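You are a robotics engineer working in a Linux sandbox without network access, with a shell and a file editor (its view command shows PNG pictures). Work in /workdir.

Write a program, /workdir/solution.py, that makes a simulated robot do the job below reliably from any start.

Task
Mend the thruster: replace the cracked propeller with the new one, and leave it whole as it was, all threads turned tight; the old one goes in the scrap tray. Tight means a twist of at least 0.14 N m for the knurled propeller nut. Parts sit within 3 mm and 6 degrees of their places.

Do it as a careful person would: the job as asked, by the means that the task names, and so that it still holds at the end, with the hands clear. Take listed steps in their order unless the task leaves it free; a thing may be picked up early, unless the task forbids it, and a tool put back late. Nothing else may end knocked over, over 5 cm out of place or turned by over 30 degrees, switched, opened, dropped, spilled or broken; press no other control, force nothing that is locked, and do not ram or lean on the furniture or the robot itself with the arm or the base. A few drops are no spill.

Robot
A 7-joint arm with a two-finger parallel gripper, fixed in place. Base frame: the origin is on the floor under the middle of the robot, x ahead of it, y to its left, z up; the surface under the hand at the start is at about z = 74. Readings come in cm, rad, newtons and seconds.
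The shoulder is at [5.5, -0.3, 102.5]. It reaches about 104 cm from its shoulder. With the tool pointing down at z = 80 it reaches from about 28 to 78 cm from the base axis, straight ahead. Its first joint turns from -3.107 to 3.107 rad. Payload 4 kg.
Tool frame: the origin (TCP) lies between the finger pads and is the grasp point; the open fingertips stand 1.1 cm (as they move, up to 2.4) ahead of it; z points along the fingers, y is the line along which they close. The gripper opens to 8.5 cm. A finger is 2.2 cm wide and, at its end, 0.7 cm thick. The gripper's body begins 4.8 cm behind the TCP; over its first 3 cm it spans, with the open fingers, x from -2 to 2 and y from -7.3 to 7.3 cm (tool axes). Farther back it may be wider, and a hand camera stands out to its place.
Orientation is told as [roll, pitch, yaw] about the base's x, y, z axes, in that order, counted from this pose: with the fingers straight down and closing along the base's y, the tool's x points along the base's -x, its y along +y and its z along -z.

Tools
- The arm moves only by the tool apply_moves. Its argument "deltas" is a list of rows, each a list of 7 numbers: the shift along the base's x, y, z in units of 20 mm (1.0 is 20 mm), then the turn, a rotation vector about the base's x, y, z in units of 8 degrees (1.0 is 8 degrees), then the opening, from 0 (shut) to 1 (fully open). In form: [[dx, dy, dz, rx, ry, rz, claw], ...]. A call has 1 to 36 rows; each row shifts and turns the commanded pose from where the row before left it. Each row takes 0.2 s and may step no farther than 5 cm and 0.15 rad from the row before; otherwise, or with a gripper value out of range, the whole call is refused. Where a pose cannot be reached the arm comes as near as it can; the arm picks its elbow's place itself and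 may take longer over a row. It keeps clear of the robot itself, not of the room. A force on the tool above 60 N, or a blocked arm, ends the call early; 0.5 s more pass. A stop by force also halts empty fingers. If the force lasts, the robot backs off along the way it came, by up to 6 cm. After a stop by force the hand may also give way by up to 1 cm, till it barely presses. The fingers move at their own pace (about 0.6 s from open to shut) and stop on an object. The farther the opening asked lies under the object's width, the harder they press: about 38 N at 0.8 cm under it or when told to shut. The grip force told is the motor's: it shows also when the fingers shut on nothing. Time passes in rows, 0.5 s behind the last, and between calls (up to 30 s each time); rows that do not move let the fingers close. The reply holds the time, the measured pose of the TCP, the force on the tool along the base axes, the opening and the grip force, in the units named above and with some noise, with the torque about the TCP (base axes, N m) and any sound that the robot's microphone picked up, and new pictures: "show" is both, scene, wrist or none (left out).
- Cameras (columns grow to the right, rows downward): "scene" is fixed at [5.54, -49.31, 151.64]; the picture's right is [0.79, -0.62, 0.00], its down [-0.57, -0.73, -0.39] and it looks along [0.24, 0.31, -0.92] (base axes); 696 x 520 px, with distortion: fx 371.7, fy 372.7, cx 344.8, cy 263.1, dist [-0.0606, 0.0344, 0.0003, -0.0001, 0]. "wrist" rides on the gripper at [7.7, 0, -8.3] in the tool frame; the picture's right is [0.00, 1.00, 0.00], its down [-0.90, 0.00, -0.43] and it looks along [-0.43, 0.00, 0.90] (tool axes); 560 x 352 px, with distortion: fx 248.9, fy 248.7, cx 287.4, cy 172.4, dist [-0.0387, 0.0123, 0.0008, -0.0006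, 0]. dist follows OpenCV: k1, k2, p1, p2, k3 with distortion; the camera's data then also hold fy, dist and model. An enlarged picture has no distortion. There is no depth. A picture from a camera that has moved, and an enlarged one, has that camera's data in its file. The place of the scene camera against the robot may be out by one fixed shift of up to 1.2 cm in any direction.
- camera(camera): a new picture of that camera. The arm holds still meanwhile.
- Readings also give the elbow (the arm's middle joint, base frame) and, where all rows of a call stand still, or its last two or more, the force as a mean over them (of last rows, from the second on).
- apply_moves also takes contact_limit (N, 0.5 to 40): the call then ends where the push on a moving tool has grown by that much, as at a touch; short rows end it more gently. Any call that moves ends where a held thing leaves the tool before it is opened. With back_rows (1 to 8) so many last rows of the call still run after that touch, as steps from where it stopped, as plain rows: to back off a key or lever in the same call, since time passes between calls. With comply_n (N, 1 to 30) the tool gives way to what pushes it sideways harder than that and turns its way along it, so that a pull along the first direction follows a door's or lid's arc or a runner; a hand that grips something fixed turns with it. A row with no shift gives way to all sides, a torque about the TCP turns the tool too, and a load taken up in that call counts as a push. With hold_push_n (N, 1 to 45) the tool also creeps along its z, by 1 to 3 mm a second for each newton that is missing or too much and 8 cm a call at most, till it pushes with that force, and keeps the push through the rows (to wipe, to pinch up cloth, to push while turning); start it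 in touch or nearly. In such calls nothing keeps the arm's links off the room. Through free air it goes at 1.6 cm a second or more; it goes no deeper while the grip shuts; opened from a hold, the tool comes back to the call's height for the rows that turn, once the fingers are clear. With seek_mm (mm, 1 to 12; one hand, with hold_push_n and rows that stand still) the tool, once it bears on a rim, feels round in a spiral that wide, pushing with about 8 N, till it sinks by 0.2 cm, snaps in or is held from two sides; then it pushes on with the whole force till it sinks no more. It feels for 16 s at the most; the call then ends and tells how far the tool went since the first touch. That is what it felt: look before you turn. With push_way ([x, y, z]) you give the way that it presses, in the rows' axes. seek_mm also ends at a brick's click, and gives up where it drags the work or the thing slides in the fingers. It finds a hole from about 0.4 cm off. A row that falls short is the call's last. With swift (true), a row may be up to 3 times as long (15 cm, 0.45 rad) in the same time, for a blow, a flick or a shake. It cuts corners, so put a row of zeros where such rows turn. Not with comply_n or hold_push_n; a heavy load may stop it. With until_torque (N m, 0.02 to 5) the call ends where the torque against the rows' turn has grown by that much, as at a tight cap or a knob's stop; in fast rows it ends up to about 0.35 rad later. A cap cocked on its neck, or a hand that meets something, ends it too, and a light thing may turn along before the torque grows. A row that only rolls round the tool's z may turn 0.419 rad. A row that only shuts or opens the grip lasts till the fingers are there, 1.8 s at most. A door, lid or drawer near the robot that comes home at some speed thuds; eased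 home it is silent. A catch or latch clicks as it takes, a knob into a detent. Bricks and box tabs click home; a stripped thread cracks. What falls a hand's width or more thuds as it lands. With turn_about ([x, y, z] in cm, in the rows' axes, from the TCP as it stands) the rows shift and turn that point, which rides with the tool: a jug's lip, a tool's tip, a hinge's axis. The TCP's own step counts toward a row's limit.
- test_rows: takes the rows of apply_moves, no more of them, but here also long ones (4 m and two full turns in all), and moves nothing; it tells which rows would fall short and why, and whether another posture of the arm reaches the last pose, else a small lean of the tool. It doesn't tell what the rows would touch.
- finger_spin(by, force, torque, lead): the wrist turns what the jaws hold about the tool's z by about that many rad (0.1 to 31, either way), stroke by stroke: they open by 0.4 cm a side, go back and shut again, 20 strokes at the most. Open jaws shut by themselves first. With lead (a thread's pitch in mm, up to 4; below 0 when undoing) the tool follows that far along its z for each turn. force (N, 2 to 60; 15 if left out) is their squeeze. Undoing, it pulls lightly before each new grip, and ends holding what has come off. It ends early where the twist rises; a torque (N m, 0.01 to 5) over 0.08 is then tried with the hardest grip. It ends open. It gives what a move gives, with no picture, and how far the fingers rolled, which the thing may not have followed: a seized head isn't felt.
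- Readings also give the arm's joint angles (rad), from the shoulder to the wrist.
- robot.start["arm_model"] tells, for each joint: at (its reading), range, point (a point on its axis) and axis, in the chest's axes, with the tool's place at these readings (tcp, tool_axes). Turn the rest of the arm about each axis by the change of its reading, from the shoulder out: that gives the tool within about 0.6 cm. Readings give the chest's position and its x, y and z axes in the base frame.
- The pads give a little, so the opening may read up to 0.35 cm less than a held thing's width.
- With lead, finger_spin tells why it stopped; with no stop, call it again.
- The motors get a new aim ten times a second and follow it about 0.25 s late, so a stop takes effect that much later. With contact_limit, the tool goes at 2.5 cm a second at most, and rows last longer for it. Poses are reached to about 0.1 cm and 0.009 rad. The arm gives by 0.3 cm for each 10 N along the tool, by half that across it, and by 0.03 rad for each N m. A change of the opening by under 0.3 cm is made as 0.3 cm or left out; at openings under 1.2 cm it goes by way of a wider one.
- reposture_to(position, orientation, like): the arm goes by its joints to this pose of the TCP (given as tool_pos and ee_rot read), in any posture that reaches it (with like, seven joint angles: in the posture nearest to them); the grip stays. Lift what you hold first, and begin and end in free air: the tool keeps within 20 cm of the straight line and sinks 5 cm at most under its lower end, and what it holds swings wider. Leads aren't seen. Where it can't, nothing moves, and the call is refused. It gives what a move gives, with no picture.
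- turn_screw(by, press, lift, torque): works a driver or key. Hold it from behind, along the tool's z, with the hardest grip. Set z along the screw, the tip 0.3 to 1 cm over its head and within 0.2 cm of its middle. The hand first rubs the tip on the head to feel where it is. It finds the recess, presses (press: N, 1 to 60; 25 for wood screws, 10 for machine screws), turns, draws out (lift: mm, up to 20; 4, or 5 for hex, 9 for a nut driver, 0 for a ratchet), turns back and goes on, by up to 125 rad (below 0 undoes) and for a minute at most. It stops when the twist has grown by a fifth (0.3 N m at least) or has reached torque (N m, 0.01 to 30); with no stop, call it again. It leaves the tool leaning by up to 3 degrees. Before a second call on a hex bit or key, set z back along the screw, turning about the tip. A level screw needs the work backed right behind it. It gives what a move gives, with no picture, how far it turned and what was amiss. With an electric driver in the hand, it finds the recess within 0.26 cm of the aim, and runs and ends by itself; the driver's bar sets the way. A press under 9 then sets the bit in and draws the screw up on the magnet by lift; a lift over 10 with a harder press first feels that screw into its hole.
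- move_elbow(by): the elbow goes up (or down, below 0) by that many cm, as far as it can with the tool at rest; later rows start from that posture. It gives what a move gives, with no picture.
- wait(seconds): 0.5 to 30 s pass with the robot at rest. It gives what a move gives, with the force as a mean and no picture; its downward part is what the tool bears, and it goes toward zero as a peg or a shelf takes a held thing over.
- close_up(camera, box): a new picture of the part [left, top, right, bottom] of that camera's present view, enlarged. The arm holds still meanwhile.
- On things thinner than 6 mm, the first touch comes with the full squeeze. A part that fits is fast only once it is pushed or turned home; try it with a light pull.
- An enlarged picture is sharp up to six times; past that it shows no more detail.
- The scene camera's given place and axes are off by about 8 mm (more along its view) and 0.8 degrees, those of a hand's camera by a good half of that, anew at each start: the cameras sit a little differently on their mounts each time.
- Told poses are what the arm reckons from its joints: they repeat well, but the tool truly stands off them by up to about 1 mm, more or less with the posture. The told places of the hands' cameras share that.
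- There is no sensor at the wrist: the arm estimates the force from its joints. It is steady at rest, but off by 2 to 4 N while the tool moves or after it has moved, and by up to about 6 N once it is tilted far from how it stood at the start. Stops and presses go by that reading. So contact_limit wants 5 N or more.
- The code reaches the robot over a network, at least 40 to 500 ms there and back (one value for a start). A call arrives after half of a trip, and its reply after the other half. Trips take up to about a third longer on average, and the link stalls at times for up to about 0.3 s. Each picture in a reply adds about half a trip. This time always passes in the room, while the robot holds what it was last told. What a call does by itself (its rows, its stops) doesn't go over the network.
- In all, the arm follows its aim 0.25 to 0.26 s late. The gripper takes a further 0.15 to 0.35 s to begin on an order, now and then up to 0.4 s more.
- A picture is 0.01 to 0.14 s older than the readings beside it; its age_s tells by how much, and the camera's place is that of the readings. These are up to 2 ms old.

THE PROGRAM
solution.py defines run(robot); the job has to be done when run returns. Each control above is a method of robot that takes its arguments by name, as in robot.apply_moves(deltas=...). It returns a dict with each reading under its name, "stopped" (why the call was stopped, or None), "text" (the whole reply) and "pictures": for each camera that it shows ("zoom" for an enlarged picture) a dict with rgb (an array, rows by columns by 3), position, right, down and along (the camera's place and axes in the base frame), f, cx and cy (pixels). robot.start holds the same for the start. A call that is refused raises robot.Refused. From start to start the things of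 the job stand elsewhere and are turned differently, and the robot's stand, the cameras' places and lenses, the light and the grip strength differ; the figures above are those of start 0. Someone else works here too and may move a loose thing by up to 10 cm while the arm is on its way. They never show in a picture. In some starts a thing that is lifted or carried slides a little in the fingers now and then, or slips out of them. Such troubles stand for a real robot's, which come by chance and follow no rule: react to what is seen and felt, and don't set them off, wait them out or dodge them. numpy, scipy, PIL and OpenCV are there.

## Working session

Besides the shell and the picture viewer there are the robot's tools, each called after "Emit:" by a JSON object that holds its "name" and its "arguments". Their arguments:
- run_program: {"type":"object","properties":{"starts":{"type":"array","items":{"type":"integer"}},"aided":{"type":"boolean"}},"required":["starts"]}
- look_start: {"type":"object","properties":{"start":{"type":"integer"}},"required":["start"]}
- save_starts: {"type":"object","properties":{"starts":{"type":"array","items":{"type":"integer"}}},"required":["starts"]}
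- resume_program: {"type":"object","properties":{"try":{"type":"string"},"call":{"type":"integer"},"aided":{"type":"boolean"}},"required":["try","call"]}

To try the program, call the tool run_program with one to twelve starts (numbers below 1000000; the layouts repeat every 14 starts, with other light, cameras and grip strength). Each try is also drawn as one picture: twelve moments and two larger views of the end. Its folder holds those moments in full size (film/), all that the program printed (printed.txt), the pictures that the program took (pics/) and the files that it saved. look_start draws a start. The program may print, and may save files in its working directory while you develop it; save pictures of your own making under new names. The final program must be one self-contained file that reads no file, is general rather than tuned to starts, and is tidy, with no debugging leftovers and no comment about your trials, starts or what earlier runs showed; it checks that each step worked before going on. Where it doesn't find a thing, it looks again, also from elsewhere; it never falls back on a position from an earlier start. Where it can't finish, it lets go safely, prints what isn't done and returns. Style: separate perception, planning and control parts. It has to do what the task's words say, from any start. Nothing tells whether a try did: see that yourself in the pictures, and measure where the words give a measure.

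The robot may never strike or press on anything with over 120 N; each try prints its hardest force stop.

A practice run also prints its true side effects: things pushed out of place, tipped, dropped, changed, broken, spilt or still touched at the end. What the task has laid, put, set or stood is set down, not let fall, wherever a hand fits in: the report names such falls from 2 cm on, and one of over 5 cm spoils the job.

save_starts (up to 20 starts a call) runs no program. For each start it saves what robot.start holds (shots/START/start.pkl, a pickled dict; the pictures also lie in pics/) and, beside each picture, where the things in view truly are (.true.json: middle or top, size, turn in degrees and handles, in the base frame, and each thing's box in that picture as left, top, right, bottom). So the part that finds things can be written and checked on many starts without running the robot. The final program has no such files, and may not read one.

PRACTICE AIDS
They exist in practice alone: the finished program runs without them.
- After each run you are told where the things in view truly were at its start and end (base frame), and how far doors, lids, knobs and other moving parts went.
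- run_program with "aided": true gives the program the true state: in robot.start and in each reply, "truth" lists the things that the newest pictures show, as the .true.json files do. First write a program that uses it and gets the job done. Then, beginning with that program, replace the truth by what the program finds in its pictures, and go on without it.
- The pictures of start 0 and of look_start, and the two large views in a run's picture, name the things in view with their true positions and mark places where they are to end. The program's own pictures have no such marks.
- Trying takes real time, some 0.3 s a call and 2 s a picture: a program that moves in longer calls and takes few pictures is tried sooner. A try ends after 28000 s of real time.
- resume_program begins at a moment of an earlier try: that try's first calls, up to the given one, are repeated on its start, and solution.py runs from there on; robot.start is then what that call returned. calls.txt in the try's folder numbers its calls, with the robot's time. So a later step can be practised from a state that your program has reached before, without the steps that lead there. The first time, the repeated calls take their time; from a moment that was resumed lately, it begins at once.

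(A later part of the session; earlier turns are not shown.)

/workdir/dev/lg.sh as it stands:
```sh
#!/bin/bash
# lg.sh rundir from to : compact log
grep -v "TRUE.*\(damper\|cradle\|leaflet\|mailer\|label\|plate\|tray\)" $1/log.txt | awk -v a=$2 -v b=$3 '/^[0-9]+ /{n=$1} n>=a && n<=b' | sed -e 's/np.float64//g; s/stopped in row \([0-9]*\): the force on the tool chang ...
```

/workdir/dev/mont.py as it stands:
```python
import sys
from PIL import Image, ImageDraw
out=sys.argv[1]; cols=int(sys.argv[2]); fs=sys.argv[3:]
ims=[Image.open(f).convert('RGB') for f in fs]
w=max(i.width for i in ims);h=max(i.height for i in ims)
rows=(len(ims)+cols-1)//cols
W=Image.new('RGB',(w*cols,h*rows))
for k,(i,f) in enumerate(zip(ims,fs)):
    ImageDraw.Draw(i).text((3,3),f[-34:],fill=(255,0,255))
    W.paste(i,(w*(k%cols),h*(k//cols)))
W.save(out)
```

```bash
cd /workdir && grep -n "spin" runs/018_start10/log.txt | cut -c1-420; echo; grep -n "spin" runs/017_start0/log.txt | cut -c1-420
```

```text
13:      TRUE yellow spinner cone [34.5, -55.7, 85.6] -135.0 0 rel [  5.69 -13.47 -19.37]
140:      TRUE yellow spinner cone [34.5, -55.7, 89.7] -135.0 0 rel [-0.01 -0.01 -1.2 ]
161:58 spin<unscrew<take_off {'by': -12.566370614359172, 'force': 30, 'lead': -1.0} t 148.3 [34.51, -55.69, 85.69] [0.001, 0.004, -2.368] F [0.0, 0.7, 1.0] w 4.16 j3,7 -0.354 1.703  fingers rolled: -12.566|strokes: 6
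163:60 spin<unscrew<take_off {'by': -12.566370614359172, 'force': 30, 'lead': -1.0} t 215.3 [34.53, -55.7, 86.01] [-0.012, 0.002, -2.354] F [0.8, 0.1, -0.4] w 4.2 j3,7 -0.237 1.773  fingers rolled: -12.566|strokes: 5
165:62 spin<unscrew<take_off {'by': -12.566370614359172, 'force': 30, 'lead': -1.0} t 282.6 [34.53, -55.71, 86.31] [-0.009, -0.005, -2.361] F [0.3, 2.8, 0.1] w 4.2 j3,7 -0.199 1.777  fingers rolled: -12.566|strokes: 5
167:64 spin<unscrew<take_off {'by': -12.566370614359172, 'force': 30, 'lead': -1.0} t 299.3 [34.45, -55.67, 86.66] [0.005, -0.002, -1.14] F [0.0, 1.4, 0.8] w 2.79 j3,7 -0.478 2.88 it has come off its thread and is still held fingers rolled: -4.363|strokes: 2
174:      TRUE yellow spinner cone [26.1, -48.3, 75.3] -135.0 0 rel [ -8.37   7.34 -15.62]
430:200 spin<fit_nut<_run_code {'by': 12.566370614359172, 'force': 15, 'torque': 0.3, 'lead': 1.0} t 569.3 [34.48, -55.71, 85.72] [0.002, -0.004, 0.792] F [0.4, 0.8, 2.0] w 4.16 j3,7 0.443 -1.033  fingers rolled: 12.566|strokes: 6
432:202 spin<fit_nut<_run_code {'by': 12.566370614359172, 'force': 15, 'torque': 0.3, 'lead': 1.0} t 629.6 [34.56, -55.65, 85.49] [0.012, 0.012, 0.791] F [1.6, 0.2, 1.0] w 4.16 j3,7 0.443 -1.052  fingers rolled: 12.566|strokes: 6
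434:204 spin<fit_nut<_run_code {'by': 12.566370614359172, 'force': 15, 'torque': 0.3, 'lead': 1.0} t 698.1 [34.48, -55.75, 85.28] [-0.003, 0.012, 1.132] F [-0.4, 1.9, 0.9] w 4.16 j3,7 0.367 -0.733 the twist at the wrist rose to the torque asked for fingers rolled: 12.113|strokes: 7
436:206 spin<fit_nut<_run_code {'by': 12.566370614359172, 'force': 15, 'torque': 0.3, 'lead': 1.0} t 712.4 [34.59, -55.64, 85.3] [0.0, 0.002, 0.328] F [-0.7, 0.2, 0.2] w 4.2 j3,7 0.541 -1.454 the twist at the wrist rose to the torque asked for fingers rolled: 0.384|strokes: 2
438:208 spin<fit_nut<_run_code {'by': 12.566370614359172, 'force': 15, 'torque': 0.3, 'lead': 1.0} t 726.6 [34.49, -55.69, 85.42] [0.0, 0.002, 0.337] F [1.2, 0.1, 1.9] w 4.2 j3,7 0.539 -1.447 the twist at the wrist rose to the torque asked for fingers rolled: 0.401|strokes: 2
440:210 spin<fit_nut<_run_code {'by': 12.566370614359172, 'force': 15, 'torque': 0.3, 'lead': 1.0} t 741.1 [34.56, -55.66, 85.45] [-0.002, 0.004, 0.34] F [-1.2, 0.9, 0.7] w 4.2 j3,7 0.541 -1.445 the twist at the wrist rose to the torque asked for fingers rolled: 0.384|strokes: 2
442:212 spin<fit_nut<_run_code {'by': 12.566370614359172, 'force': 15, 'torque': 0.3, 'lead': 1.0} t 755.7 [34.42, -55.69, 85.52] [-0.001, 0.0, 0.335] F [-0.4, 1.4, 0.0] w 4.2 j3,7 0.539 -1.443 the twist at the wrist rose to the torque asked for fingers rolled: 0.384|strokes: 2
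444:214 spin<fit_nut<_run_code {'by': 12.566370614359172, 'force': 15, 'torque': 0.3, 'lead': 1.0} t 770.5 [34.51, -55.67, 85.55] [-0.002, 0.002, 0.334] F [0.5, 2.7, 0.8] w 4.2 j3,7 0.541 -1.449 the twist at the wrist rose to the torque asked for fingers rolled: 0.384|strokes: 2

14:      TRUE yellow spinner cone [45.1, -52.2, 85.6] -135.0 0 rel [ 10.02 -13.95 -19.35]
142:      TRUE yellow spinner cone [45.2, -52.1, 89.7] -135.0 0 rel [-0.01  0.04 -1.25]
165:60 spin<unscrew<take_off {'by': -12.566370614359172, 'force': 30, 'lead': -1.0} t 163.1 [45.07, -52.2, 85.66] [0.011, -0.002, -2.307] F [0.1, -1.3, -0.1] w 4.17 j3,7 -0.328 1.621  fingers rolled: -12.566|strokes: 6
167:62 spin<unscrew<take_off {'by': -12.566370614359172, 'force': 30, 'lead': -1.0} t 230.1 [45.11, -52.19, 85.94] [0.002, -0.005, -2.292] F [-1.6, -0.6, 0.2] w 3.88 j3,7 -0.218 1.682  fingers rolled: -12.566|strokes: 5
169:64 spin<unscrew<take_off {'by': -12.566370614359172, 'force': 30, 'lead': -1.0} t 297.1 [45.1, -52.16, 86.06] [-0.004, -0.009, -2.297] F [0.5, -1.3, 1.2] w 3.96 j3,7 -0.183 1.689  fingers rolled: -12.566|strokes: 5
171:66 spin<unscrew<take_off {'by': -12.566370614359172, 'force': 30, 'lead': -1.0} t 314.1 [45.13, -52.3, 86.67] [-0.002, 0.003, -1.08] F [0.1, -0.9, 0.0] w 2.6 j3,7 -0.429 2.817 it has come off its thread and is still held fingers rolled: -4.363|strokes: 2
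178:      TRUE yellow spinner cone [37.2, -44.4, 75.3] -135.0 0 rel [ -7.92   7.95 -15.74]
443:213 spin<fit_nut<_run_code {'by': 12.566370614359172, 'force': 15, 'torque': 0.3, 'lead': 1.0} t 616.6 [45.08, -52.24, 85.86] [0.003, -0.014, 0.843] F [0.3, -0.5, -0.4] w 3.88 j3,7 0.389 -1.196  fingers rolled: 12.566|strokes: 6
445:215 spin<fit_nut<_run_code {'by': 12.566370614359172, 'force': 15, 'torque': 0.3, 'lead': 1.0} t 676.5 [45.15, -52.19, 85.71] [0.016, -0.002, 0.84] F [1.3, -0.6, 0.5] w 3.88 j3,7 0.394 -1.211  fingers rolled: 12.566|strokes: 6
447:217 spin<fit_nut<_run_code {'by': 12.566370614359172, 'force': 15, 'torque': 0.3, 'lead': 1.0} t 744.4 [45.09, -52.14, 85.57] [-0.002, 0.018, 1.543] F [0.1, -1.0, 0.5] w 3.96 j3,7 0.26 -0.56 the twist at the wrist rose to the torque asked for fingers rolled: 11.868|strokes: 7
449:219 spin<fit_nut<_run_code {'by': 12.566370614359172, 'force': 15, 'torque': 0.3, 'lead': 1.0} t 758.5 [45.09, -52.22, 85.53] [0.002, 0.002, 0.82] F [0.2, -0.6, 0.0] w 3.93 j3,7 0.405 -1.218 the twist at the wrist rose to the torque asked for fingers rolled: 0.035|strokes: 2
471:       find_widely ['spinner cone'] Place(xy=array([ 37.152, -44.559]), angle=0.0, score=0.8836209177970886)
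472:       plan_grasp ['spinner cone'] Grasp(along=0, heading=np.float64(-2.295414983173583), width=2.0)
483:       find_closely ['spinner cone'] Place(xy=array([ 37.21 , -44.433]), angle=0.0, score=1.0)
492:      TRUE yellow spinner cone [45.2, -52.1, 89.7] -135.0 0 rel [ 0.05  0.05 -1.24]
499:       find_closely ['spinner cone'] Place(xy=array([ 45.179, -52.153]), angle=0.0, score=0.875)
516:      TRUE yellow spinner cone [45.1, -52.2, 85.6] -136.0 0 rel [-0.04  0.04 -5.37]
523:       find_closely ['spinner cone'] Place(xy=array([ 45.083, -52.267]), angle=0.0, score=1.0)
```

```bash
cd /workdir && grep -n "find_closely" runs/018_start5/log.txt runs/018_start1/log.txt | cut -c1-200; ls runs/018_start5/pics | tail -40 | tr '\n' ' '
```

```text
runs/018_start5/log.txt:255:       find_closely ['new propeller'] Place(xy=array([ 26.637, -64.833]), angle=0.0, score=0.7900257706642151)
runs/018_start5/log.txt:280:       find_closely ['new propeller'] Place(xy=array([ 21.735, -62.331]), angle=0.0, score=0.7870057821273804)
runs/018_start5/log.txt:294:       find_closely ['new propeller'] Place(xy=array([  9.636, -58.87 ]), angle=0.0, score=0.4130544662475586)
runs/018_start5/log.txt:329:       find_closely ['new propeller'] Place(xy=array([  5.051, -34.685]), angle=0.0, score=0.8055191040039062)
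runs/018_start5/log.txt:349:       find_closely ['new propeller'] Place(xy=array([  9.922, -58.866]), angle=0.0, score=0.4418875575065613)
runs/018_start5/log.txt:384:       find_closely ['new propeller'] Place(xy=array([  6.876, -34.805]), angle=0.0, score=0.7895779609680176)
runs/018_start5/log.txt:404:       find_closely ['new propeller'] Place(xy=array([  9.747, -58.77 ]), angle=0.0, score=0.4401916265487671)
runs/018_start5/log.txt:439:       find_closely ['new propeller'] Place(xy=array([  5.88 , -34.833]), angle=0.0, score=0.7915815711021423)
runs/018_start5/log.txt:457:       find_closely ['new propeller'] Place(xy=array([  9.777, -58.839]), angle=0.0, score=0.436190128326416)
runs/018_start5/log.txt:492:       find_closely ['new propeller'] Place(xy=array([  6.125, -34.835]), angle=0.0, score=0.7925690412521362)
runs/018_start5/log.txt:510:       find_closely ['new propeller'] Place(xy=array([  9.988, -58.797]), angle=0.0, score=0.42823779582977295)
runs/018_start1/log.txt:297:       find_closely ['new propeller'] Place(xy=array([ 18.887, -50.369]), angle=0.0, score=0.7483154535293579)
runs/018_start1/log.txt:317:       find_closely ['new propeller'] Place(xy=array([ 23.883, -59.06 ]), angle=0.0, score=0.572089672088623)
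runs/018_start1/log.txt:338:       find_closely ['new propeller'] Place(xy=array([ 23.86 , -59.268]), angle=0.0, score=0.3968546986579895)
runs/018_start1/log.txt:360:       find_closely ['washer'] Place(xy=array([ 21.321, -40.599]), angle=0.0, score=0.8207215070724487)
runs/018_start1/log.txt:376:       find_closely ['washer'] Place(xy=array([ 23.798, -59.265]), angle=0.0, score=0.47473791241645813)
runs/018_start1/log.txt:412:       find_closely ['washer'] Place(xy=array([ 16.295, -51.067]), angle=0.0, score=0.7575520277023315)
runs/018_start1/log.txt:430:       find_closely ['washer'] Place(xy=array([ 23.846, -59.207]), angle=0.0, score=0.4980871081352234)
runs/018_start1/log.txt:467:       find_closely ['washer'] Place(xy=array([ 16.193, -51.093]), angle=0.0, score=0.7568070888519287)
runs/018_start1/log.txt:487:       find_closely ['washer'] Place(xy=array([ 23.848, -59.233]), angle=0.0, score=0.4778591990470886)
runs/018_start1/log.txt:525:       find_closely ['washer'] Place(xy=array([ 15.201, -52.118]), angle=0.0, score=0.7826957702636719)
runs/018_start1/log.txt:541:       find_closely ['washer'] Place(xy=array([ 23.877, -59.254]), angle=0.0, score=0.4787784814834595)
runs/018_start1/log.txt:578:       find_closely ['washer'] Place(xy=array([ 16.238, -51.085]), angle=0.0, score=0.7776404619216919)
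runs/018_start1/log.txt:594:       find_closely ['washer'] Place(xy=array([ 23.88 , -59.128]), angle=0.0, score=0.4767996668815613)
runs/018_start1/log.txt:631:       find_closely ['washer'] Place(xy=array([ 15.942, -51.328]), angle=0.0, score=0.7751009464263916)
runs/018_start1/log.txt:649:       find_closely ['washer'] Place(xy=array([ 23.819, -59.21 ]), angle=0.0, score=0.4963333010673523)
161_wrist.json 161_wrist.png 165_zoom.json 165_zoom.png 174_zoom.json 174_zoom.png 175_wrist.json 175_wrist.png 184_wrist.json 184_wrist.png 189_zoom.json 189_zoom.png 201_zoom.json 201_zoom.png 202_wrist.json 202_wrist.png 212_wrist.json 212_wrist.png 216_zoom.json 216_zoom.png 229_zoom.json 229_zoom.png 230_wrist.json 230_wrist.png 239_wrist.json 239_wrist.png 244_zoom.json 244_zoom.png 254_zoom.json 254_zoom.png 255_wrist.json 255_wrist.png 265_wrist.json 265_wrist.png 269_zoom.json 269_zoom.png 279_zoom.json 279_zoom.png 280_wrist.json 280_wrist.png 
```

```bash
cd /workdir && dev/lg.sh runs/018_start5 135 182 170 | grep -v "settle" ; ls runs/018_start1/pics/*zoom.png | tail -14 | tr '\n' ' '; ls runs/018_start5/pics/*zoom.png | tail -14 | tr '\n' ' '
```

```text
135 move<travel<put_on t 429.8 [17.61, -61.59, 90.95] [0.002, 0.0, -2.482] F [1.8, -0.1, 1.6] w 0.0 j -0.176 1.97 stopped in row 7: the held thing left the tool; the comm
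136 pause<move<travel t 430.8 [17.62, -61.6, 90.99] [0.002, 0.0, -2.482] F [1.5, -0.4, 1.4] w 0.0 j -0.176 1.972 
137 move<travel<look_over t 432.8 [17.63, -61.59, 93.96] [0.002, 0.002, 3.14] F [-0.1, -1.7, -0.4] w 0.0 j -0.033 1.372 
138 look<look_over<locate camera 
 TRUE new propeller [21.8, -62.3, 74.5] 82.0 0 rel [ 4.17 -0.71 -19.46]
 find_widely ['new propeller'] ([ 21.714, -62.366]), angle=(1.44), score=0.918)
139 move<travel<look_over t 434.3 [21.68, -62.31, 93.9] [0.002, -0.002, 3.142] F [-1.9, 0.1, 0.4] w 0.0 j -0.03 1.314 
140 look<look_over<locate camera 
 find_widely ['new propeller'] ([ 21.746, -62.371]), angle=(1.44), score=0.888)
 plan_grasp ['new propeller'] Grasp(along=0, heading=(1.44), width=(1.8))
141 set_opening<pick_up t 436.2 [21.75, -62.36, 93.95] [0.002, 0.002, -3.141] F [-1.0, 0.5, 1.0] w 2.81 j -0.03 1.316 
142 move<travel<pick_up t 439.2 [21.67, -62.3, 90.9] [0.001, 0.003, -1.696] F [0.7, 1.4, 2.4] w 2.81 j -0.311 2.649 
143 move<pick_up {'cl': 8.0} t 444.4 [21.7, -62.35, 79.42] [0.0, 0.004, -1.7] F [0.4, 1.5, 1.3] w 2.81 j -0.291 2.62 
144 close_up<see_closely<pick_up close_up {'box': [225, 155, 345, 230]}
 find_closely ['new propeller'] ([ 21.735, -62.331]), angle=0.0, score=0.787)
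147 move<reach_round<pick_up {'cl': 6.0} t 448.8 [21.71, -62.32, 76.49] [0.0, 0.004, -1.7] F [0.6, 1.5, 0.4] w 2.81 j -0.286 2.613 
148 set_opening<grip<close_on t 450.0 [21.71, -62.32, 76.49] [0.0, 0.004, -1.7] F [0.6, 1.6, 0.7] w 1.8 j -0.286 2.613 
149 move<pick_up t 451.6 [21.7, -62.31, 78.53] [0.002, 0.004, -1.7] F [1.8, 0.0, 0.3] w 1.8 j -0.291 2.616 
150 move<travel<put_on t 454.0 [21.71, -62.28, 90.93] [0.0, 0.004, -1.698] F [0.7, 1.5, 1.4] w 1.8 j -0.312 2.648 
151 move<travel<put_on t 457.0 [9.73, -58.81, 90.88] [0.002, 0.002, 3.139] F [1.0, 1.5, 2.0] w 1.8 j -0.005 1.508 
152 close_up<see_closely<put_on close_up {'box': [213, 176, 356, 265]}
 TRUE new propeller [9.8, -58.8, 88.9] 0.0 0 rel [ 0.07 0.01 -1.98]
 find_closely ['new propeller'] ([ 9.636, -58.87 ]), angle=0.0, score=0.413)
153 look<free_spot<park camera 
 TRUE new propeller [9.8, -58.8, 89.0] 0.0 0 rel [ 0.07 0.01 -1.88]
 plan_free_spot [] [ 5.177 -34.543]
154 move<travel<park t 460.0 [5.1, -34.62, 90.93] [0.002, 0.001, -3.142] F [-1.4, -1.2, 0.9] w 1.8 j -0.009 1.602 
155 move<travel<park t 461.9 [5.14, -34.67, 80.48] [0.002, 0.001, -3.14] F [-0.6, -0.8, 1.5] w 1.8 j -0.003 1.604 
156 move<feel_down<park {'cl': 7.0} t 464.4 [5.12, -34.6, 77.56] [0.0, 0.001, -3.14] F [0.0, -1.6, 1.3] w 1.8 j -0.003 1.602 
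157 move<feel_down<park {'cl': 5.0} t 466.8 [5.09, -34.66, 76.51] [0.002, 0.001, -3.14] F [-0.3, -0.2, 2.5] w 1.8 j -0.005 1.602 TOUCH9 
158 set_opening<let_go<park t 468.0 [5.09, -34.66, 76.5] [0.002, 0.001, -3.14] F [-0.4, -0.2, 2.4] w 2.81 j -0.005 1.602 
159 move<let_go<park t 469.6 [5.08, -34.66, 79.05] [0.002, 0.001, -3.14] F [0.8, -2.2, -0.4] w 2.81 j -0.007 1.6 
160 move<let_go<park t 471.4 [5.09, -34.57, 91.01] [0.002, 0.001, -3.14] F [-0.6, -0.1, 2.2] w 2.76 j -0.01 1.602 
161 move<travel<look_over t 472.4 [5.03, -34.71, 93.97] [0.002, 0.001, -3.142] F [1.4, 1.2, 1.3] w 2.76 j -0.005 1.606 
162 look<look_over<locate camera 
 TRUE new propeller [5.1, -34.7, 74.5] 0.0 0 rel [ 0.07 0.01 -19.47]
 find_widely ['new propeller'] ([ 4.976, -34.66 ]), angle=(-4.163e-17), score=0.921)
 plan_grasp ['new propeller'] Grasp(along=0, heading=(-4.163e-17), width=(1.8))
163 set_opening<pick_up t 473.7 [5.06, -34.7, 93.94] [0.002, 0.001, -3.14] F [1.5, 1.2, 1.2] w 2.76 j -0.005 1.604 
164 move<travel<pick_up t 474.7 [4.92, -34.71, 90.91] [0.0, 0.001, -3.14] F [-0.5, -0.7, 2.2] w 2.76 j -0.002 1.611 
165 move<pick_up {'cl': 8.0} t 479.9 [4.92, -34.77, 79.44] [0.0, 0.001, -3.14] F [0.3, 2.3, 2.0] w 2.76 j 0.002 1.614 
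166 close_up<see_closely<pick_up close_up {'box': [223, 153, 343, 229]}
 find_closely ['new propeller'] ([ 5.051, -34.685]), angle=0.0, score=0.805)
173 move<reach_round<pick_up {'cl': 6.0} t 488.3 [5.03, -34.66, 76.54] [0.0, 0.001, -3.14] F [1.1, 0.3, 2.0] w 2.76 j -0.002 1.609 
174 set_opening<grip<close_on t 489.5 [5.11, -34.71, 76.55] [0.0, 0.001, -3.14] F [0.8, 0.6, 1.7] w 1.8 j -0.002 1.607 
175 move<pick_up t 491.1 [5.05, -34.72, 78.54] [0.002, 0.001, -3.14] F [0.0, -0.2, -0.2] w 1.8 j -0.003 1.606 
176 move<travel<put_on t 493.5 [5.06, -34.69, 90.94] [0.0, 0.001, -3.14] F [-0.6, 0.5, 0.5] w 1.8 j -0.003 1.604 
177 move<travel<put_on t 496.1 [9.98, -58.81, 90.95] [0.0, 0.001, -3.14] F [1.0, -0.4, 0.5] w 1.8 j 0.016 1.515 
178 close_up<see_closely<put_on close_up {'box': [213, 176, 356, 265]}
 TRUE new propeller [10.0, -58.8, 88.9] 0.0 0 rel [ 0.02 0.01 -2.05]
 find_closely ['new propeller'] ([ 9.922, -58.866]), angle=0.0, score=0.441)
179 look<free_spot<park camera 
 TRUE new propeller [10.0, -58.8, 89.0] 0.0 0 rel [ 0.02 0.01 -1.95]
 plan_free_spot [] [ 6.927 -34.793]
180 move<travel<park t 499.1 [6.93, -34.8, 90.96] [0.002, 0.002, 3.142] F [-0.9, -1.3, 1.9] w 1.8 j 0.009 1.555 
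181 move<travel<park t 501.1 [6.98, -34.79, 80.52] [0.0, 0.002, -3.14] F [-0.5, -1.2, 1.3] w 1.8 j 0.009 1.562 
182 move<feel_down<park {'cl': 7.0} t 503.5 [6.92, -34.78, 77.51] [0.0, 0.002, -3.14] F [1.6, -0.8, -0.1] w 1.8 j 0.005 1.564 
runs/018_start1/pics/166_zoom.png runs/018_start1/pics/180_zoom.png runs/018_start1/pics/187_zoom.png runs/018_start1/pics/195_zoom.png runs/018_start1/pics/210_zoom.png runs/018_start1/pics/221_zoom.png runs/018_start1/pics/236_zoom.png runs/018_start1/pics/248_zoom.png runs/018_start1/pics/263_zoom.png runs/018_start1/pics/271_zoom.png runs/018_start1/pics/286_zoom.png runs/018_start1/pics/294_zoom.png runs/018_start1/pics/309_zoom.png runs/018_start1/pics/319_zoom.png runs/018_start5/pics/017_zoom.png runs/018_start5/pics/020_zoom.png runs/018_start5/pics/024_zoom.png runs/018_start5/pics/144_zoom.png runs/018_start5/pics/165_zoom.png runs/018_start5/pics/174_zoom.png runs/018_start5/pics/189_zoom.png runs/018_start5/pics/201_zoom.png runs/018_start5/pics/216_zoom.png runs/018_start5/pics/229_zoom.png runs/018_start5/pics/244_zoom.png runs/018_start5/pics/254_zoom.png runs/018_start5/pics/269_zoom.png runs/018_start5/pics/279_zoom.png 
```

```bash
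cd /workdir && grep -h "left the tool" runs/018_start5/log.txt; python dev/mont.py dev/m.png 3 runs/018_start5/pics/174_zoom.png runs/018_start5/pics/201_zoom.png runs/018_start5/pics/189_zoom.png runs/018_start1/pics/195_zoom.png runs/018_start1/pics/221_zoom.png runs/018_start1/pics/210_zoom.png; cat dev/off.py
```

```text
135 move<travel<put_on  t 429.8 [17.61, -61.59, 90.95] [0.002, 0.0, -2.482] F [1.8, -0.1, 1.6] w 0.0 j3,7 -0.176 1.97 stopped in row 7: the held thing left the tool; the commanded pose is now the measured one heard: thud
import json,glob,pickle,time,sys
src=''.join(open('/workdir/src/'+f).read() for f in sorted(__import__('os').listdir('/workdir/src')) if f.endswith('.py'))
exec(compile(src,'main','exec'))
np.set_printoptions(precision=3,suppress=True,linewidth=200)
def pic(path):
    j=json.load(open(path[:-4]+'.json')); j['rgb']=cv2.imread(path)[:,:,::-1].copy(); return j
def truths(k):
    t={}
    for c in ('scene','wrist'):
        for o in json.load(open(f'/workdir/shots/{k}/pics/000_{c}.true.json'))['things']: t[o['name']]=o
    return t
```

View /workdir/dev/m.png

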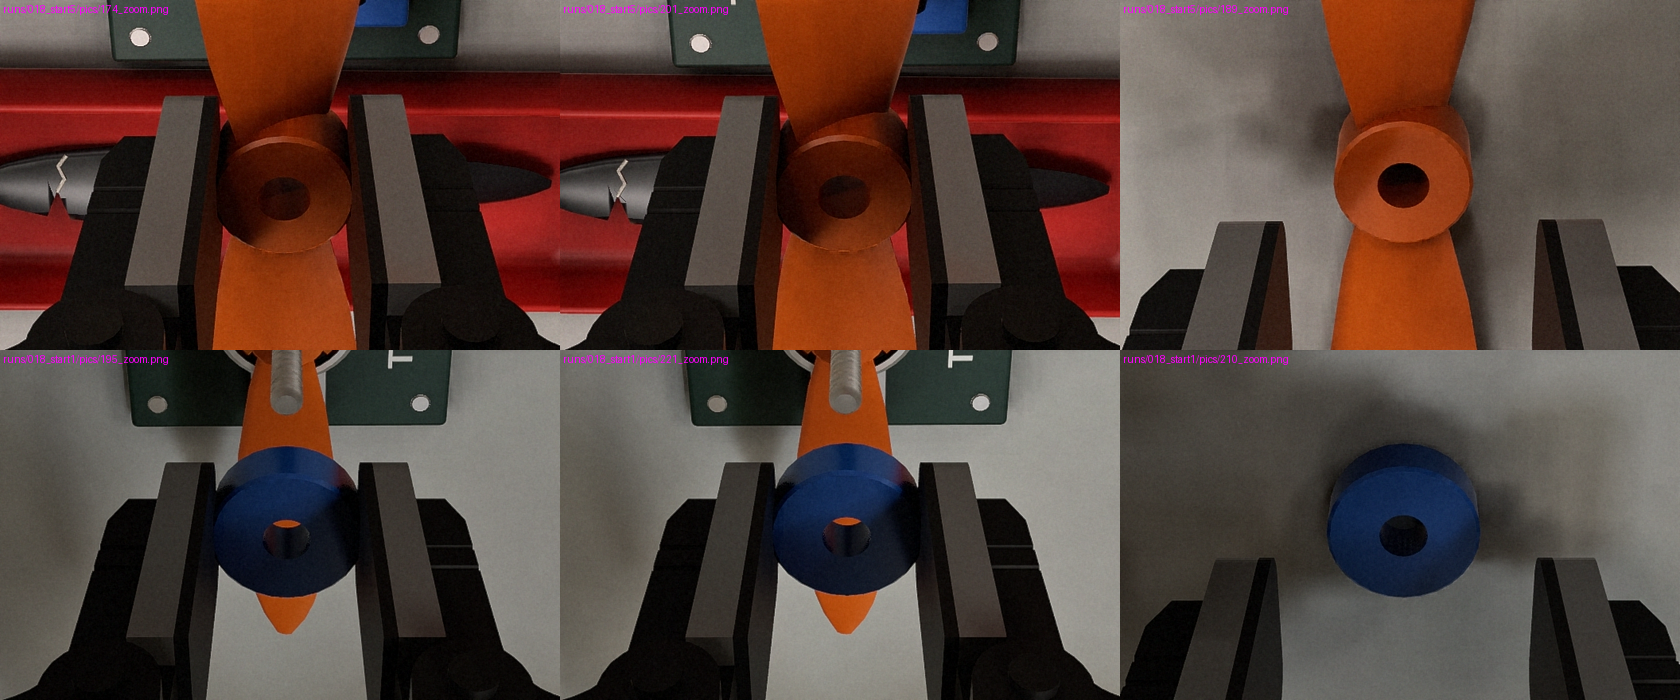

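```bash
cd /workdir && for d in runs/017_start* runs/018_start*; do echo $d; awk '/close_up<see_closely<put_on/{f=1;next} f&&/TRUE/{print} f&&/find_closely/{print; f=0}' $d/log.txt | grep -v "damper\|tray\|leaflet\|cracked" | sed -e 's/np.float64//g; s/Place(xy=array//; s/\(\.[0-9][0-9][0-9]\)[0-9]*/\1/g; s/  */ /g' | head -8; done | cut -c1-120
```

```text
runs/017_start0
 TRUE new propeller [45.2, -52.1, 89.0] -136.0 0 rel [-0.02 0.04 -1.88]
 find_closely ['new propeller'] ([ 45.209, -52.086]), angle=0.0, score=0.698)
 TRUE blue clamp washer [45.2, -52.2, 88.8] -135.0 0 rel [ 0.01 -0.04 -2.16]
 find_closely ['washer'] ([ 45.193, -52.226]), angle=0.0, score=0.574)
 TRUE knurled propeller nut [45.2, -52.2, 89.0] -154.0 0 rel [ 0.03 0.02 -1.87]
 find_closely ['propeller nut'] ([ 45.206, -52.228]), angle=0.0, score=0.666)
 TRUE yellow spinner cone [45.2, -52.1, 89.7] -135.0 0 rel [ 0.05 0.05 -1.24]
 find_closely ['spinner cone'] ([ 45.179, -52.153]), angle=0.0, score=0.875)
runs/017_start10
 TRUE new propeller [34.7, -55.4, 88.9] -121.0 1 rel [ 0.03 0.14 -1.96]
 find_closely ['new propeller'] ([ 34.695, -55.381]), angle=0.0, score=0.613)
 TRUE new propeller [34.6, -55.5, 86.9] -121.0 1 rel [ 0.05 0.16 -1.98]
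 find_closely ['new propeller'] ([ 34.567, -55.544]), angle=0.0, score=0.583)
runs/017_start11
runs/017_start3
 TRUE new propeller [68.9, -20.0, 89.0] 90.0 0 rel [ 0.1 -0.1 -1.85]
 find_closely ['new propeller'] ([ 68.804, -19.798]), angle=0.0, score=0.734)
 TRUE blue clamp washer [68.8, -19.9, 88.8] -91.0 0 rel [ 0. -0.03 -2.17]
 find_closely ['washer'] ([ 68.811, -19.887]), angle=0.0, score=0.542)
 TRUE knurled propeller nut [68.8, -19.9, 89.1] -102.0 2 rel [-0.05 0.03 -1.86]
 find_closely ['propeller nut'] ([ 68.787, -19.865]), angle=0.0, score=0.704)
 TRUE yellow spinner cone [68.9, -19.9, 89.7] -91.0 0 rel [ 0. 0.07 -1.2 ]
 find_closely ['spinner cone'] ([ 68.84 , -19.861]), angle=0.0, score=0.854)
runs/018_start1
 TRUE new propeller [23.9, -59.1, 89.0] 44.0 0 rel [ 0.06 0.08 -1.97]
 find_closely ['new propeller'] ([ 23.883, -59.06 ]), angle=0.0, score=0.572)
 TRUE blue clamp washer [23.8, -59.3, 88.8] -135.0 0 rel [-0.06 -0.02 -2.2 ]
 find_closely ['washer'] ([ 23.798, -59.265]), angle=0.0, score=0.474)
 TRUE blue clamp washer [23.8, -59.3, 88.8] -135.0 0 rel [-0.06 -0.08 -2.14]
 find_closely ['washer'] ([ 23.846, -59.207]), angle=0.0, score=0.498)
 TRUE blue clamp washer [23.9, -59.3, 88.7] -135.0 0 rel [-0.01 -0.05 -2.21]
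 find_closely ['washer'] ([ 23.848, -59.233]), angle=0.0, score=0.477)
runs/018_start10
 TRUE new propeller [34.5, -55.8, 88.9] -135.0 1 rel [-0.03 -0.09 -2.02]
 find_closely ['new propeller'] ([ 34.505, -55.761]), angle=0.0, score=0.689)
 TRUE blue clamp washer [34.5, -55.7, 88.8] -135.0 0 rel [-0.1 -0.07 -2.13]
 find_closely ['washer'] ([ 34.573, -55.702]), angle=0.0, score=0.555)
 TRUE knurled propeller nut [34.5, -55.7, 89.1] -137.0 1 rel [-0.07 -0.02 -1.77]
 find_closely ['propeller nut'] ([ 34.642, -55.654]), angle=0.0, score=0.739)
runs/018_start11
 TRUE new propeller [58.8, -10.1, 88.9] 90.0 0 rel [-0.02 0.03 -2.01]
 find_closely ['new propeller'] ([ 58.79 , -10.245]), angle=0.0, score=0.617)
 TRUE blue clamp washer [58.7, -10.0, 88.8] -90.0 0 rel [-0.02 0.06 -2.24]
 find_closely ['washer'] ([ 58.687, -10.115]), angle=0.0, score=0.541)
 TRUE knurled propeller nut [58.7, -10.0, 89.1] -92.0 2 rel [-0.06 0.13 -1.92]
 find_closely ['propeller nut'] ([ 58.72 , -10.034]), angle=0.0, score=0.620)
runs/018_start2
 TRUE new propeller [55.8, 41.5, 89.0] 135.0 0 rel [ 0.09 -0.14 -1.9 ]
 find_closely ['new propeller'] ([55.743, 41.639]), angle=0.0, score=0.546)
 TRUE blue clamp washer [55.8, 41.6, 88.8] -45.0 0 rel [ 0.01 -0.08 -2.13]
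 find_closely ['washer'] ([55.828, 41.686]), angle=0.0, score=0.510)
 TRUE knurled propeller nut [55.8, 41.7, 89.0] -48.0 2 rel [ 0.02 -0.05 -1.98]
 find_closely ['propeller nut'] ([55.802, 41.723]), angle=0.0, score=0.681)
runs/018_start4
 TRUE new propeller [34.4, -55.7, 89.0] 44.0 0 rel [-0.14 -0.04 -2.05]
 find_closely ['new propeller'] ([ 34.456, -55.699]), angle=0.0, score=0.691)
 TRUE blue clamp washer [34.4, -55.7, 88.8] -135.0 0 rel [-0.15 -0.02 -2.17]
 find_closely ['washer'] ([ 34.504, -55.655]), angle=0.0, score=0.563)
 TRUE knurled propeller nut [34.4, -55.6, 89.1] -137.0 2 rel [-0.14 0.04 -1.92]
 find_closely ['propeller nut'] ([ 34.557, -55.575]), angle=0.0, score=0.739)
runs/018_start5
 TRUE new propeller [9.8, -58.8, 88.9] 0.0 0 rel [ 0.07 0.01 -1.98]
 find_closely ['new propeller'] ([ 9.636, -58.87 ]), angle=0.0, score=0.413)
 TRUE new propeller [10.0, -58.8, 88.9] 0.0 0 rel [ 0.02 0.01 -2.05]
 find_closely ['new propeller'] ([ 9.922, -58.866]), angle=0.0, score=0.441)
 TRUE new propeller [10.0, -58.8, 89.0] -5.0 0 rel [ 0.15 -0.04 -1.82]
 find_closely ['new propeller'] ([ 9.747, -58.77 ]), angle=0.0, score=0.440)
 TRUE new propeller [9.9, -58.8, 88.9] 0.0 0 rel [ 0.08 0.05 -1.96]
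 find_closely ['new propeller'] ([ 9.777, -58.839]), angle=0.0, score=0.436)
runs/018_start6
runs/018_start8
 TRUE new propeller [34.5, -55.7, 88.9] -135.0 0 rel [ 0. 0.03 -2.13]
 find_closely ['new propeller'] ([ 34.406, -55.727]), angle=0.0, score=0.672)
 TRUE blue clamp washer [34.5, -55.7, 88.8] -135.0 0 rel [ 0.02 0.04 -2.22]
 find_closely ['washer'] ([ 34.4 , -55.729]), angle=0.0, score=0.527)
 TRUE knurled propeller nut [34.5, -55.6, 89.0] -138.0 1 rel [ 0.08 0.12 -2.01]
 find_closely ['propeller nut'] ([ 34.477, -55.668]), angle=0.0, score=0.675)
```

```bash
cd /workdir && dev/lg.sh runs/018_start6 115 165 170 | grep -v "settle\|travel"
```

```text
115 move<let_go<scrap t 383.2 [16.27, -71.77, 90.9] [0.065, 0.068, 2.475] F [-3.5, -0.2, 2.0] w 2.77 j 0.227 0.808 
116 set_opening<scrap t 384.8 [16.32, -71.77, 90.99] [0.066, 0.07, 2.475] F [-3.5, -0.5, 2.6] w 8.53 j 0.227 0.808 
118 look<look_over<locate camera 
 TRUE cracked propeller [16.2, -71.8, 74.9] -39.0 0 rel [ -0.1 0. -19. ]
 find_widely ['scrap tray'] ([ 16.224, -71.798]), angle=(2.469), score=0.744)
120 look<look_over<locate camera 
 find_widely ['cracked propeller'] ([ 16.447, -71.779]), angle=(2.469), score=0.788)
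 find_widely ['cracked propeller'] ([ 16.296, -71.832]), angle=(2.48), score=0.773)
122 look<look_over<locate camera 
 find_widely ['new propeller'] ([ 37.93 , -53.866]), angle=(2.4), score=0.876)
 plan_grasp ['new propeller'] Grasp(along=-6, heading=(2.4), width=(2.16))
123 set_opening<pick_up t 395.4 [37.88, -53.89, 93.86] [0.002, -0.002, 0.787] F [-2.7, -1.6, 1.6] w 3.17 j 0.398 -1.157 
125 move<pick_up {'cl': 8.0} t 403.6 [42.34, -57.97, 79.36] [-0.004, 0.002, -0.74] F [-1.7, -0.1, 3.5] w 3.17 j 0.641 -2.635 
126 close_up<see_closely<pick_up close_up {'box': [224, 51, 362, 138]}
 find_closely ['new propeller'] ([ 37.842, -53.785]), angle=0.0, score=0.882)
129 move<reach_round<pick_up {'cl': 6.0} t 407.8 [42.21, -57.93, 76.46] [-0.004, 0.002, -0.74] F [-2.8, -1.2, 3.2] w 3.17 j 0.63 -2.621 
130 set_opening<grip<close_on t 409.2 [42.2, -58.35, 77.64] [-0.007, -0.009, -0.74] F [-2.6, -2.4, 14.7] w 0.22 j 0.634 -2.623 
131 set_opening<close_on<pick_up t 410.8 [42.2, -58.32, 77.66] [-0.007, -0.009, -0.74] F [-1.2, -0.4, 1.8] w 3.2 j 0.634 -2.621 
134 look<look_over<locate camera 
 TRUE new propeller [37.7, -53.7, 74.5] -58.0 0 rel [ -0.21 0.2 -19.39]
 find_widely ['new propeller'] ([ 37.763, -53.711]), angle=(2.14), score=0.879)
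 plan_grasp ['new propeller'] Grasp(along=-5, heading=(5.281), width=(2.271))
135 set_opening<pick_up t 417.6 [37.94, -53.9, 93.84] [-0.002, 0.0, 0.791] F [-0.1, -0.4, 2.4] w 3.2 j 0.407 -1.154 
137 move<pick_up {'cl': 8.0} t 425.5 [35.1, -49.52, 79.36] [0.004, 0.0, 2.138] F [0.6, -0.7, 1.7] w 3.2 j 0.101 0.103 
138 close_up<see_closely<pick_up close_up {'box': [223, 72, 359, 158]}
 find_closely ['new propeller'] ([ 37.725, -53.686]), angle=0.0, score=0.850)
143 move<reach_round<pick_up {'cl': 6.0} t 432.0 [35.02, -49.46, 76.48] [0.004, 0.0, 2.138] F [-1.1, -1.8, 0.7] w 3.2 j 0.098 0.106 
144 set_opening<grip<close_on t 433.4 [35.44, -49.5, 77.6] [-0.009, 0.009, 2.146] F [0.0, 4.5, 21.0] w 0.65 j 0.089 0.119 
145 set_opening<close_on<pick_up t 435.5 [35.49, -49.62, 78.03] [-0.009, 0.014, 2.147] F [0.4, 0.2, 1.7] w 3.28 j 0.089 0.119 
148 look<look_over<locate camera 
 TRUE new propeller [37.2, -54.4, 74.9] -57.0 32 rel [ -0.55 -0.65 -18.93]
 find_widely ['new propeller'] ([ 37.448, -54.474]), angle=(2.14), score=0.642)
 plan_grasp ['new propeller'] Grasp(along=-7, heading=(5.281), width=(1.8))
149 set_opening<pick_up t 442.5 [37.75, -53.74, 93.86] [0.0, -0.002, 0.789] F [-1.0, 0.2, 2.0] w 2.81 j 0.431 -1.14 
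151 move<pick_up {'cl': 8.0} t 450.4 [33.67, -48.57, 79.33] [0.003, -0.003, 2.138] F [-1.1, -0.3, 4.6] w 2.81 j 0.119 0.131 
152 close_up<see_closely<pick_up close_up {'box': [221, 30, 361, 118]}
 find_closely ['new propeller'] ([ 37.495, -54.234]), angle=0.0, score=0.622)
159 move<reach_round<pick_up {'cl': 6.0} t 458.6 [33.73, -48.37, 76.42] [0.003, -0.003, 2.138] F [-0.4, -0.6, 3.6] w 2.81 j 0.115 0.134 
160 set_opening<grip<close_on t 459.9 [33.72, -48.37, 76.43] [0.003, -0.003, 2.138] F [-0.3, -0.4, 3.7] w 0.14 j 0.115 0.134 
161 set_opening<close_on<pick_up t 461.3 [33.72, -48.37, 76.42] [0.003, -0.003, 2.138] F [-0.5, -0.6, 3.6] w 2.81 j 0.115 0.134 
164 look<look_over<locate camera 
 TRUE new propeller [37.0, -54.6, 75.0] -54.0 35 rel [ -0.41 -0.08 -18.82]
 find_widely ['new propeller'] ([ 37.156, -54.681]), angle=(2.2), score=0.607)
 plan_grasp ['new propeller'] Grasp(along=6, heading=(5.341), width=(2.16))
165 set_opening<pick_up t 468.5 [37.4, -54.51, 93.85] [0.002, -0.003, 0.791] F [-2.4, -0.5, 0.3] w 3.2 j 0.424 -1.134 
```

```bash
cd /workdir && ls runs/018_start6/pics | grep png | tr '\n' ' '; grep -n "plan_grasp \['new" runs/018_start11/log.txt runs/017_start3/log.txt; dev/lg.sh runs/018_start11 116 150 170 | grep -v "settle\|travel"
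```

```text
000_scene.png 000_wrist.png 004_wrist.png 007_wrist.png 008_zoom.png 010_wrist.png 011_zoom.png 013_wrist.png 015_zoom.png 017_wrist.png 018_zoom.png 020_wrist.png 021_zoom.png 024_wrist.png 025_zoom.png 027_wrist.png 051_wrist.png 086_wrist.png 108_wrist.png 129_wrist.png 140_wrist.png 142_wrist.png 144_wrist.png 148_zoom.png 157_wrist.png 161_zoom.png 172_wrist.png 176_zoom.png 189_wrist.png 193_zoom.png 197_wrist.png 201_zoom.png 204_wrist.png 208_zoom.png runs/018_start11/log.txt:283:       plan_grasp ['new propeller'] Grasp(along=0, heading=np.float64(0.07999999999999996), width=np.float64(1.8))
runs/018_start11/log.txt:305:       plan_grasp ['new propeller'] Grasp(along=0, heading=np.float64(0.10999999999999995), width=np.float64(1.8))
runs/017_start3/log.txt:291:       plan_grasp ['new propeller'] Grasp(along=-5, heading=np.float64(4.831592653589793), width=np.float64(2.2711111111111113))
runs/017_start3/log.txt:324:       plan_grasp ['new propeller'] Grasp(along=0, heading=np.float64(4.551592653589793), width=np.float64(1.8))
runs/017_start3/log.txt:353:       plan_grasp ['new propeller'] Grasp(along=0, heading=np.float64(4.5415926535897935), width=np.float64(1.8))
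runs/017_start3/log.txt:409:       plan_grasp ['new propeller'] Grasp(along=0, heading=np.float64(4.691592653589793), width=np.float64(1.8))
116 move<feel_down<scrap {'cl': 7.0} t 403.4 [51.39, -22.78, 78.04] [0.001, -0.003, 2.621] F [-0.3, -0.5, 1.4] w 1.8 j 0.129 0.058 
117 move<feel_down<scrap {'cl': 5.0} t 406.3 [51.42, -22.83, 76.98] [0.001, -0.003, 2.621] F [-1.1, 0.1, 0.8] w 1.8 j 0.126 0.059 TOUCH11 
118 set_opening<let_go<scrap t 407.5 [51.36, -22.74, 76.98] [0.001, -0.003, 2.621] F [-0.8, -0.5, 0.6] w 2.76 j 0.126 0.059 
119 move<let_go<scrap t 409.1 [51.36, -22.75, 79.49] [0.001, -0.002, 2.621] F [-1.4, 0.4, 0.3] w 2.76 j 0.133 0.054 
120 move<let_go<scrap t 410.9 [51.42, -22.74, 90.98] [0.001, -0.002, 2.621] F [-0.7, 0.6, -0.7] w 2.76 j 0.155 0.028 
121 set_opening<scrap t 412.6 [51.43, -22.74, 90.96] [0.001, -0.003, 2.621] F [-0.7, 0.6, -0.6] w 8.52 j 0.155 0.028 
123 look<look_over<locate camera 
 TRUE cracked propeller [51.3, -22.7, 74.9] -30.0 0 rel [ -0.11 0.06 -19.07]
 find_widely ['scrap tray'] ([ 51.379, -22.736]), angle=(2.62), score=0.784)
125 look<look_over<locate camera 
 find_widely ['cracked propeller'] ([ 51.156, -22.631]), angle=(2.62), score=0.745)
 find_widely ['cracked propeller'] ([ 51.154, -22.737]), angle=(2.62), score=0.737)
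127 look<look_over<locate camera 
 find_widely ['new propeller'] ([56.383, 0.931]), angle=(0.079), score=0.855)
 plan_grasp ['new propeller'] Grasp(along=0, heading=(0.079), width=(1.8))
128 set_opening<pick_up t 422.3 [56.37, 0.93, 93.97] [0.0, 0.002, 1.576] F [-0.9, 0.4, -0.5] w 2.85 j 0.396 -1.393 
130 move<pick_up {'cl': 8.0} t 430.8 [56.36, 0.92, 79.4] [0.0, 0.0, -3.056] F [0.1, 0.3, 1.3] w 2.85 j -0.019 0.054 
131 close_up<see_closely<pick_up close_up {'box': [223, 152, 344, 228]}
 TRUE new propeller [50.1, 2.0, 74.5] -174.0 0 rel [-6.26 1.08 -4.9 ]
 find_closely ['new propeller'] ([56.311, 1.887]), angle=0.0, score=0.085)
134 look<look_over<locate camera 
 find_widely ['new propeller'] ([50.105, 1.768]), angle=(0.109), score=0.854)
136 look<look_over<locate camera 
 find_widely ['new propeller'] ([50.116, 1.801]), angle=(0.109), score=0.862)
 plan_grasp ['new propeller'] Grasp(along=0, heading=(0.109), width=(1.8))
137 set_opening<pick_up t 440.0 [50.14, 1.79, 93.95] [0.0, 0.0, 1.576] F [-1.0, 0.5, 0.6] w 2.85 j 0.407 -1.421 
139 move<pick_up {'cl': 8.0} t 448.5 [50.15, 1.8, 79.47] [0.005, 0.002, -3.026] F [-0.6, -0.2, 0.9] w 2.85 j -0.005 0.063 
140 close_up<see_closely<pick_up close_up {'box': [224, 153, 343, 228]}
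 find_closely ['new propeller'] ([50.066, 1.85 ]), angle=0.0, score=0.820)
143 move<reach_round<pick_up {'cl': 6.0} t 453.1 [50.06, 1.84, 76.54] [0.005, 0.0, -3.026] F [0.2, 0.5, 0.6] w 2.85 j -0.003 0.061 
144 set_opening<grip<close_on t 454.6 [50.04, 1.84, 76.54] [0.005, 0.0, -3.026] F [0.2, 0.4, 0.7] w 1.8 j -0.003 0.061 
145 move<pick_up t 456.2 [50.05, 1.84, 78.52] [0.005, 0.0, -3.026] F [-0.9, 0.0, -0.1] w 1.8 j -0.005 0.063 
148 close_up<see_closely<put_on close_up {'box': [212, 172, 354, 261]}
 TRUE new propeller [58.8, -10.1, 88.9] 90.0 0 rel [-0.02 0.03 -2.01]
 find_closely ['new propeller'] ([ 58.79 , -10.245]), angle=0.0, score=0.617)
```

```bash
cd /workdir && python dev/mont.py dev/m.png 3 runs/018_start6/pics/144_wrist.png runs/018_start6/pics/148_zoom.png runs/018_start6/pics/157_wrist.png runs/018_start6/pics/161_zoom.png runs/018_start6/pics/172_wrist.png runs/018_start6/pics/176_zoom.png; dev/lg.sh runs/017_start3 128 150 170 | grep -v "settle\|travel"
```

```text
129 move<pick_up {'cl': 8.0} t 454.2 [74.96, -10.96, 79.42] [-0.002, 0.002, 1.691] F [-0.2, 0.3, 0.2] w 3.25 j 0.257 -1.208 
130 close_up<see_closely<pick_up close_up {'box': [237, 72, 374, 158]}
 find_closely ['new propeller'] ([ 76.248, -15.884]), angle=0.0, score=0.842)
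135 move<reach_round<pick_up {'cl': 6.0} t 462.8 [75.67, -10.91, 76.45] [-0.002, 0.002, 1.691] F [1.2, 1.6, -0.1] w 3.25 j 0.253 -1.213 
136 set_opening<grip<close_on t 464.2 [75.89, -10.96, 77.59] [-0.017, 0.007, 1.691] F [-4.1, 1.5, 12.2] w 0.28 j 0.255 -1.213 
137 set_opening<close_on<pick_up t 465.9 [75.71, -10.92, 76.5] [-0.002, 0.002, 1.691] F [1.2, 1.9, -0.1] w 3.27 j 0.253 -1.213 
140 look<look_over<locate camera 
 TRUE new propeller [78.8, -16.3, 74.5] 71.0 0 rel [ 3.16 -0.38 -19.37]
 find_widely ['new propeller'] ([ 78.793, -15.977]), angle=(1.41), score=0.916)
142 look<look_over<locate camera 
 find_widely ['new propeller'] ([ 78.736, -16.19 ]), angle=(1.41), score=0.905)
 plan_grasp ['new propeller'] Grasp(along=0, heading=(4.551), width=(1.8))
143 set_opening<pick_up t 475.1 [76.35, -16.42, 93.96] [-0.101, 0.044, 1.74] F [0.3, -0.3, 0.4] w 2.8 j 0.251 -1.119 
145 move<pick_up {'cl': 8.0} t 482.5 [78.74, -16.2, 79.42] [-0.091, 0.002, 1.413] F [1.5, 1.9, 1.0] w 2.8 j 0.274 -1.443 
146 close_up<see_closely<pick_up close_up {'box': [237, 155, 357, 231]}
 TRUE new propeller [81.7, -22.8, 74.5] 70.0 0 rel [ 2.96 -6.6 -4.92]
 find_closely ['new propeller'] ([ 78.736, -16.907]), angle=0.0, score=-0.0)
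149 look<look_over<locate camera 
 find_widely ['new propeller'] ([ 82.646, -22.05 ]), angle=(1.4), score=0.885)
```

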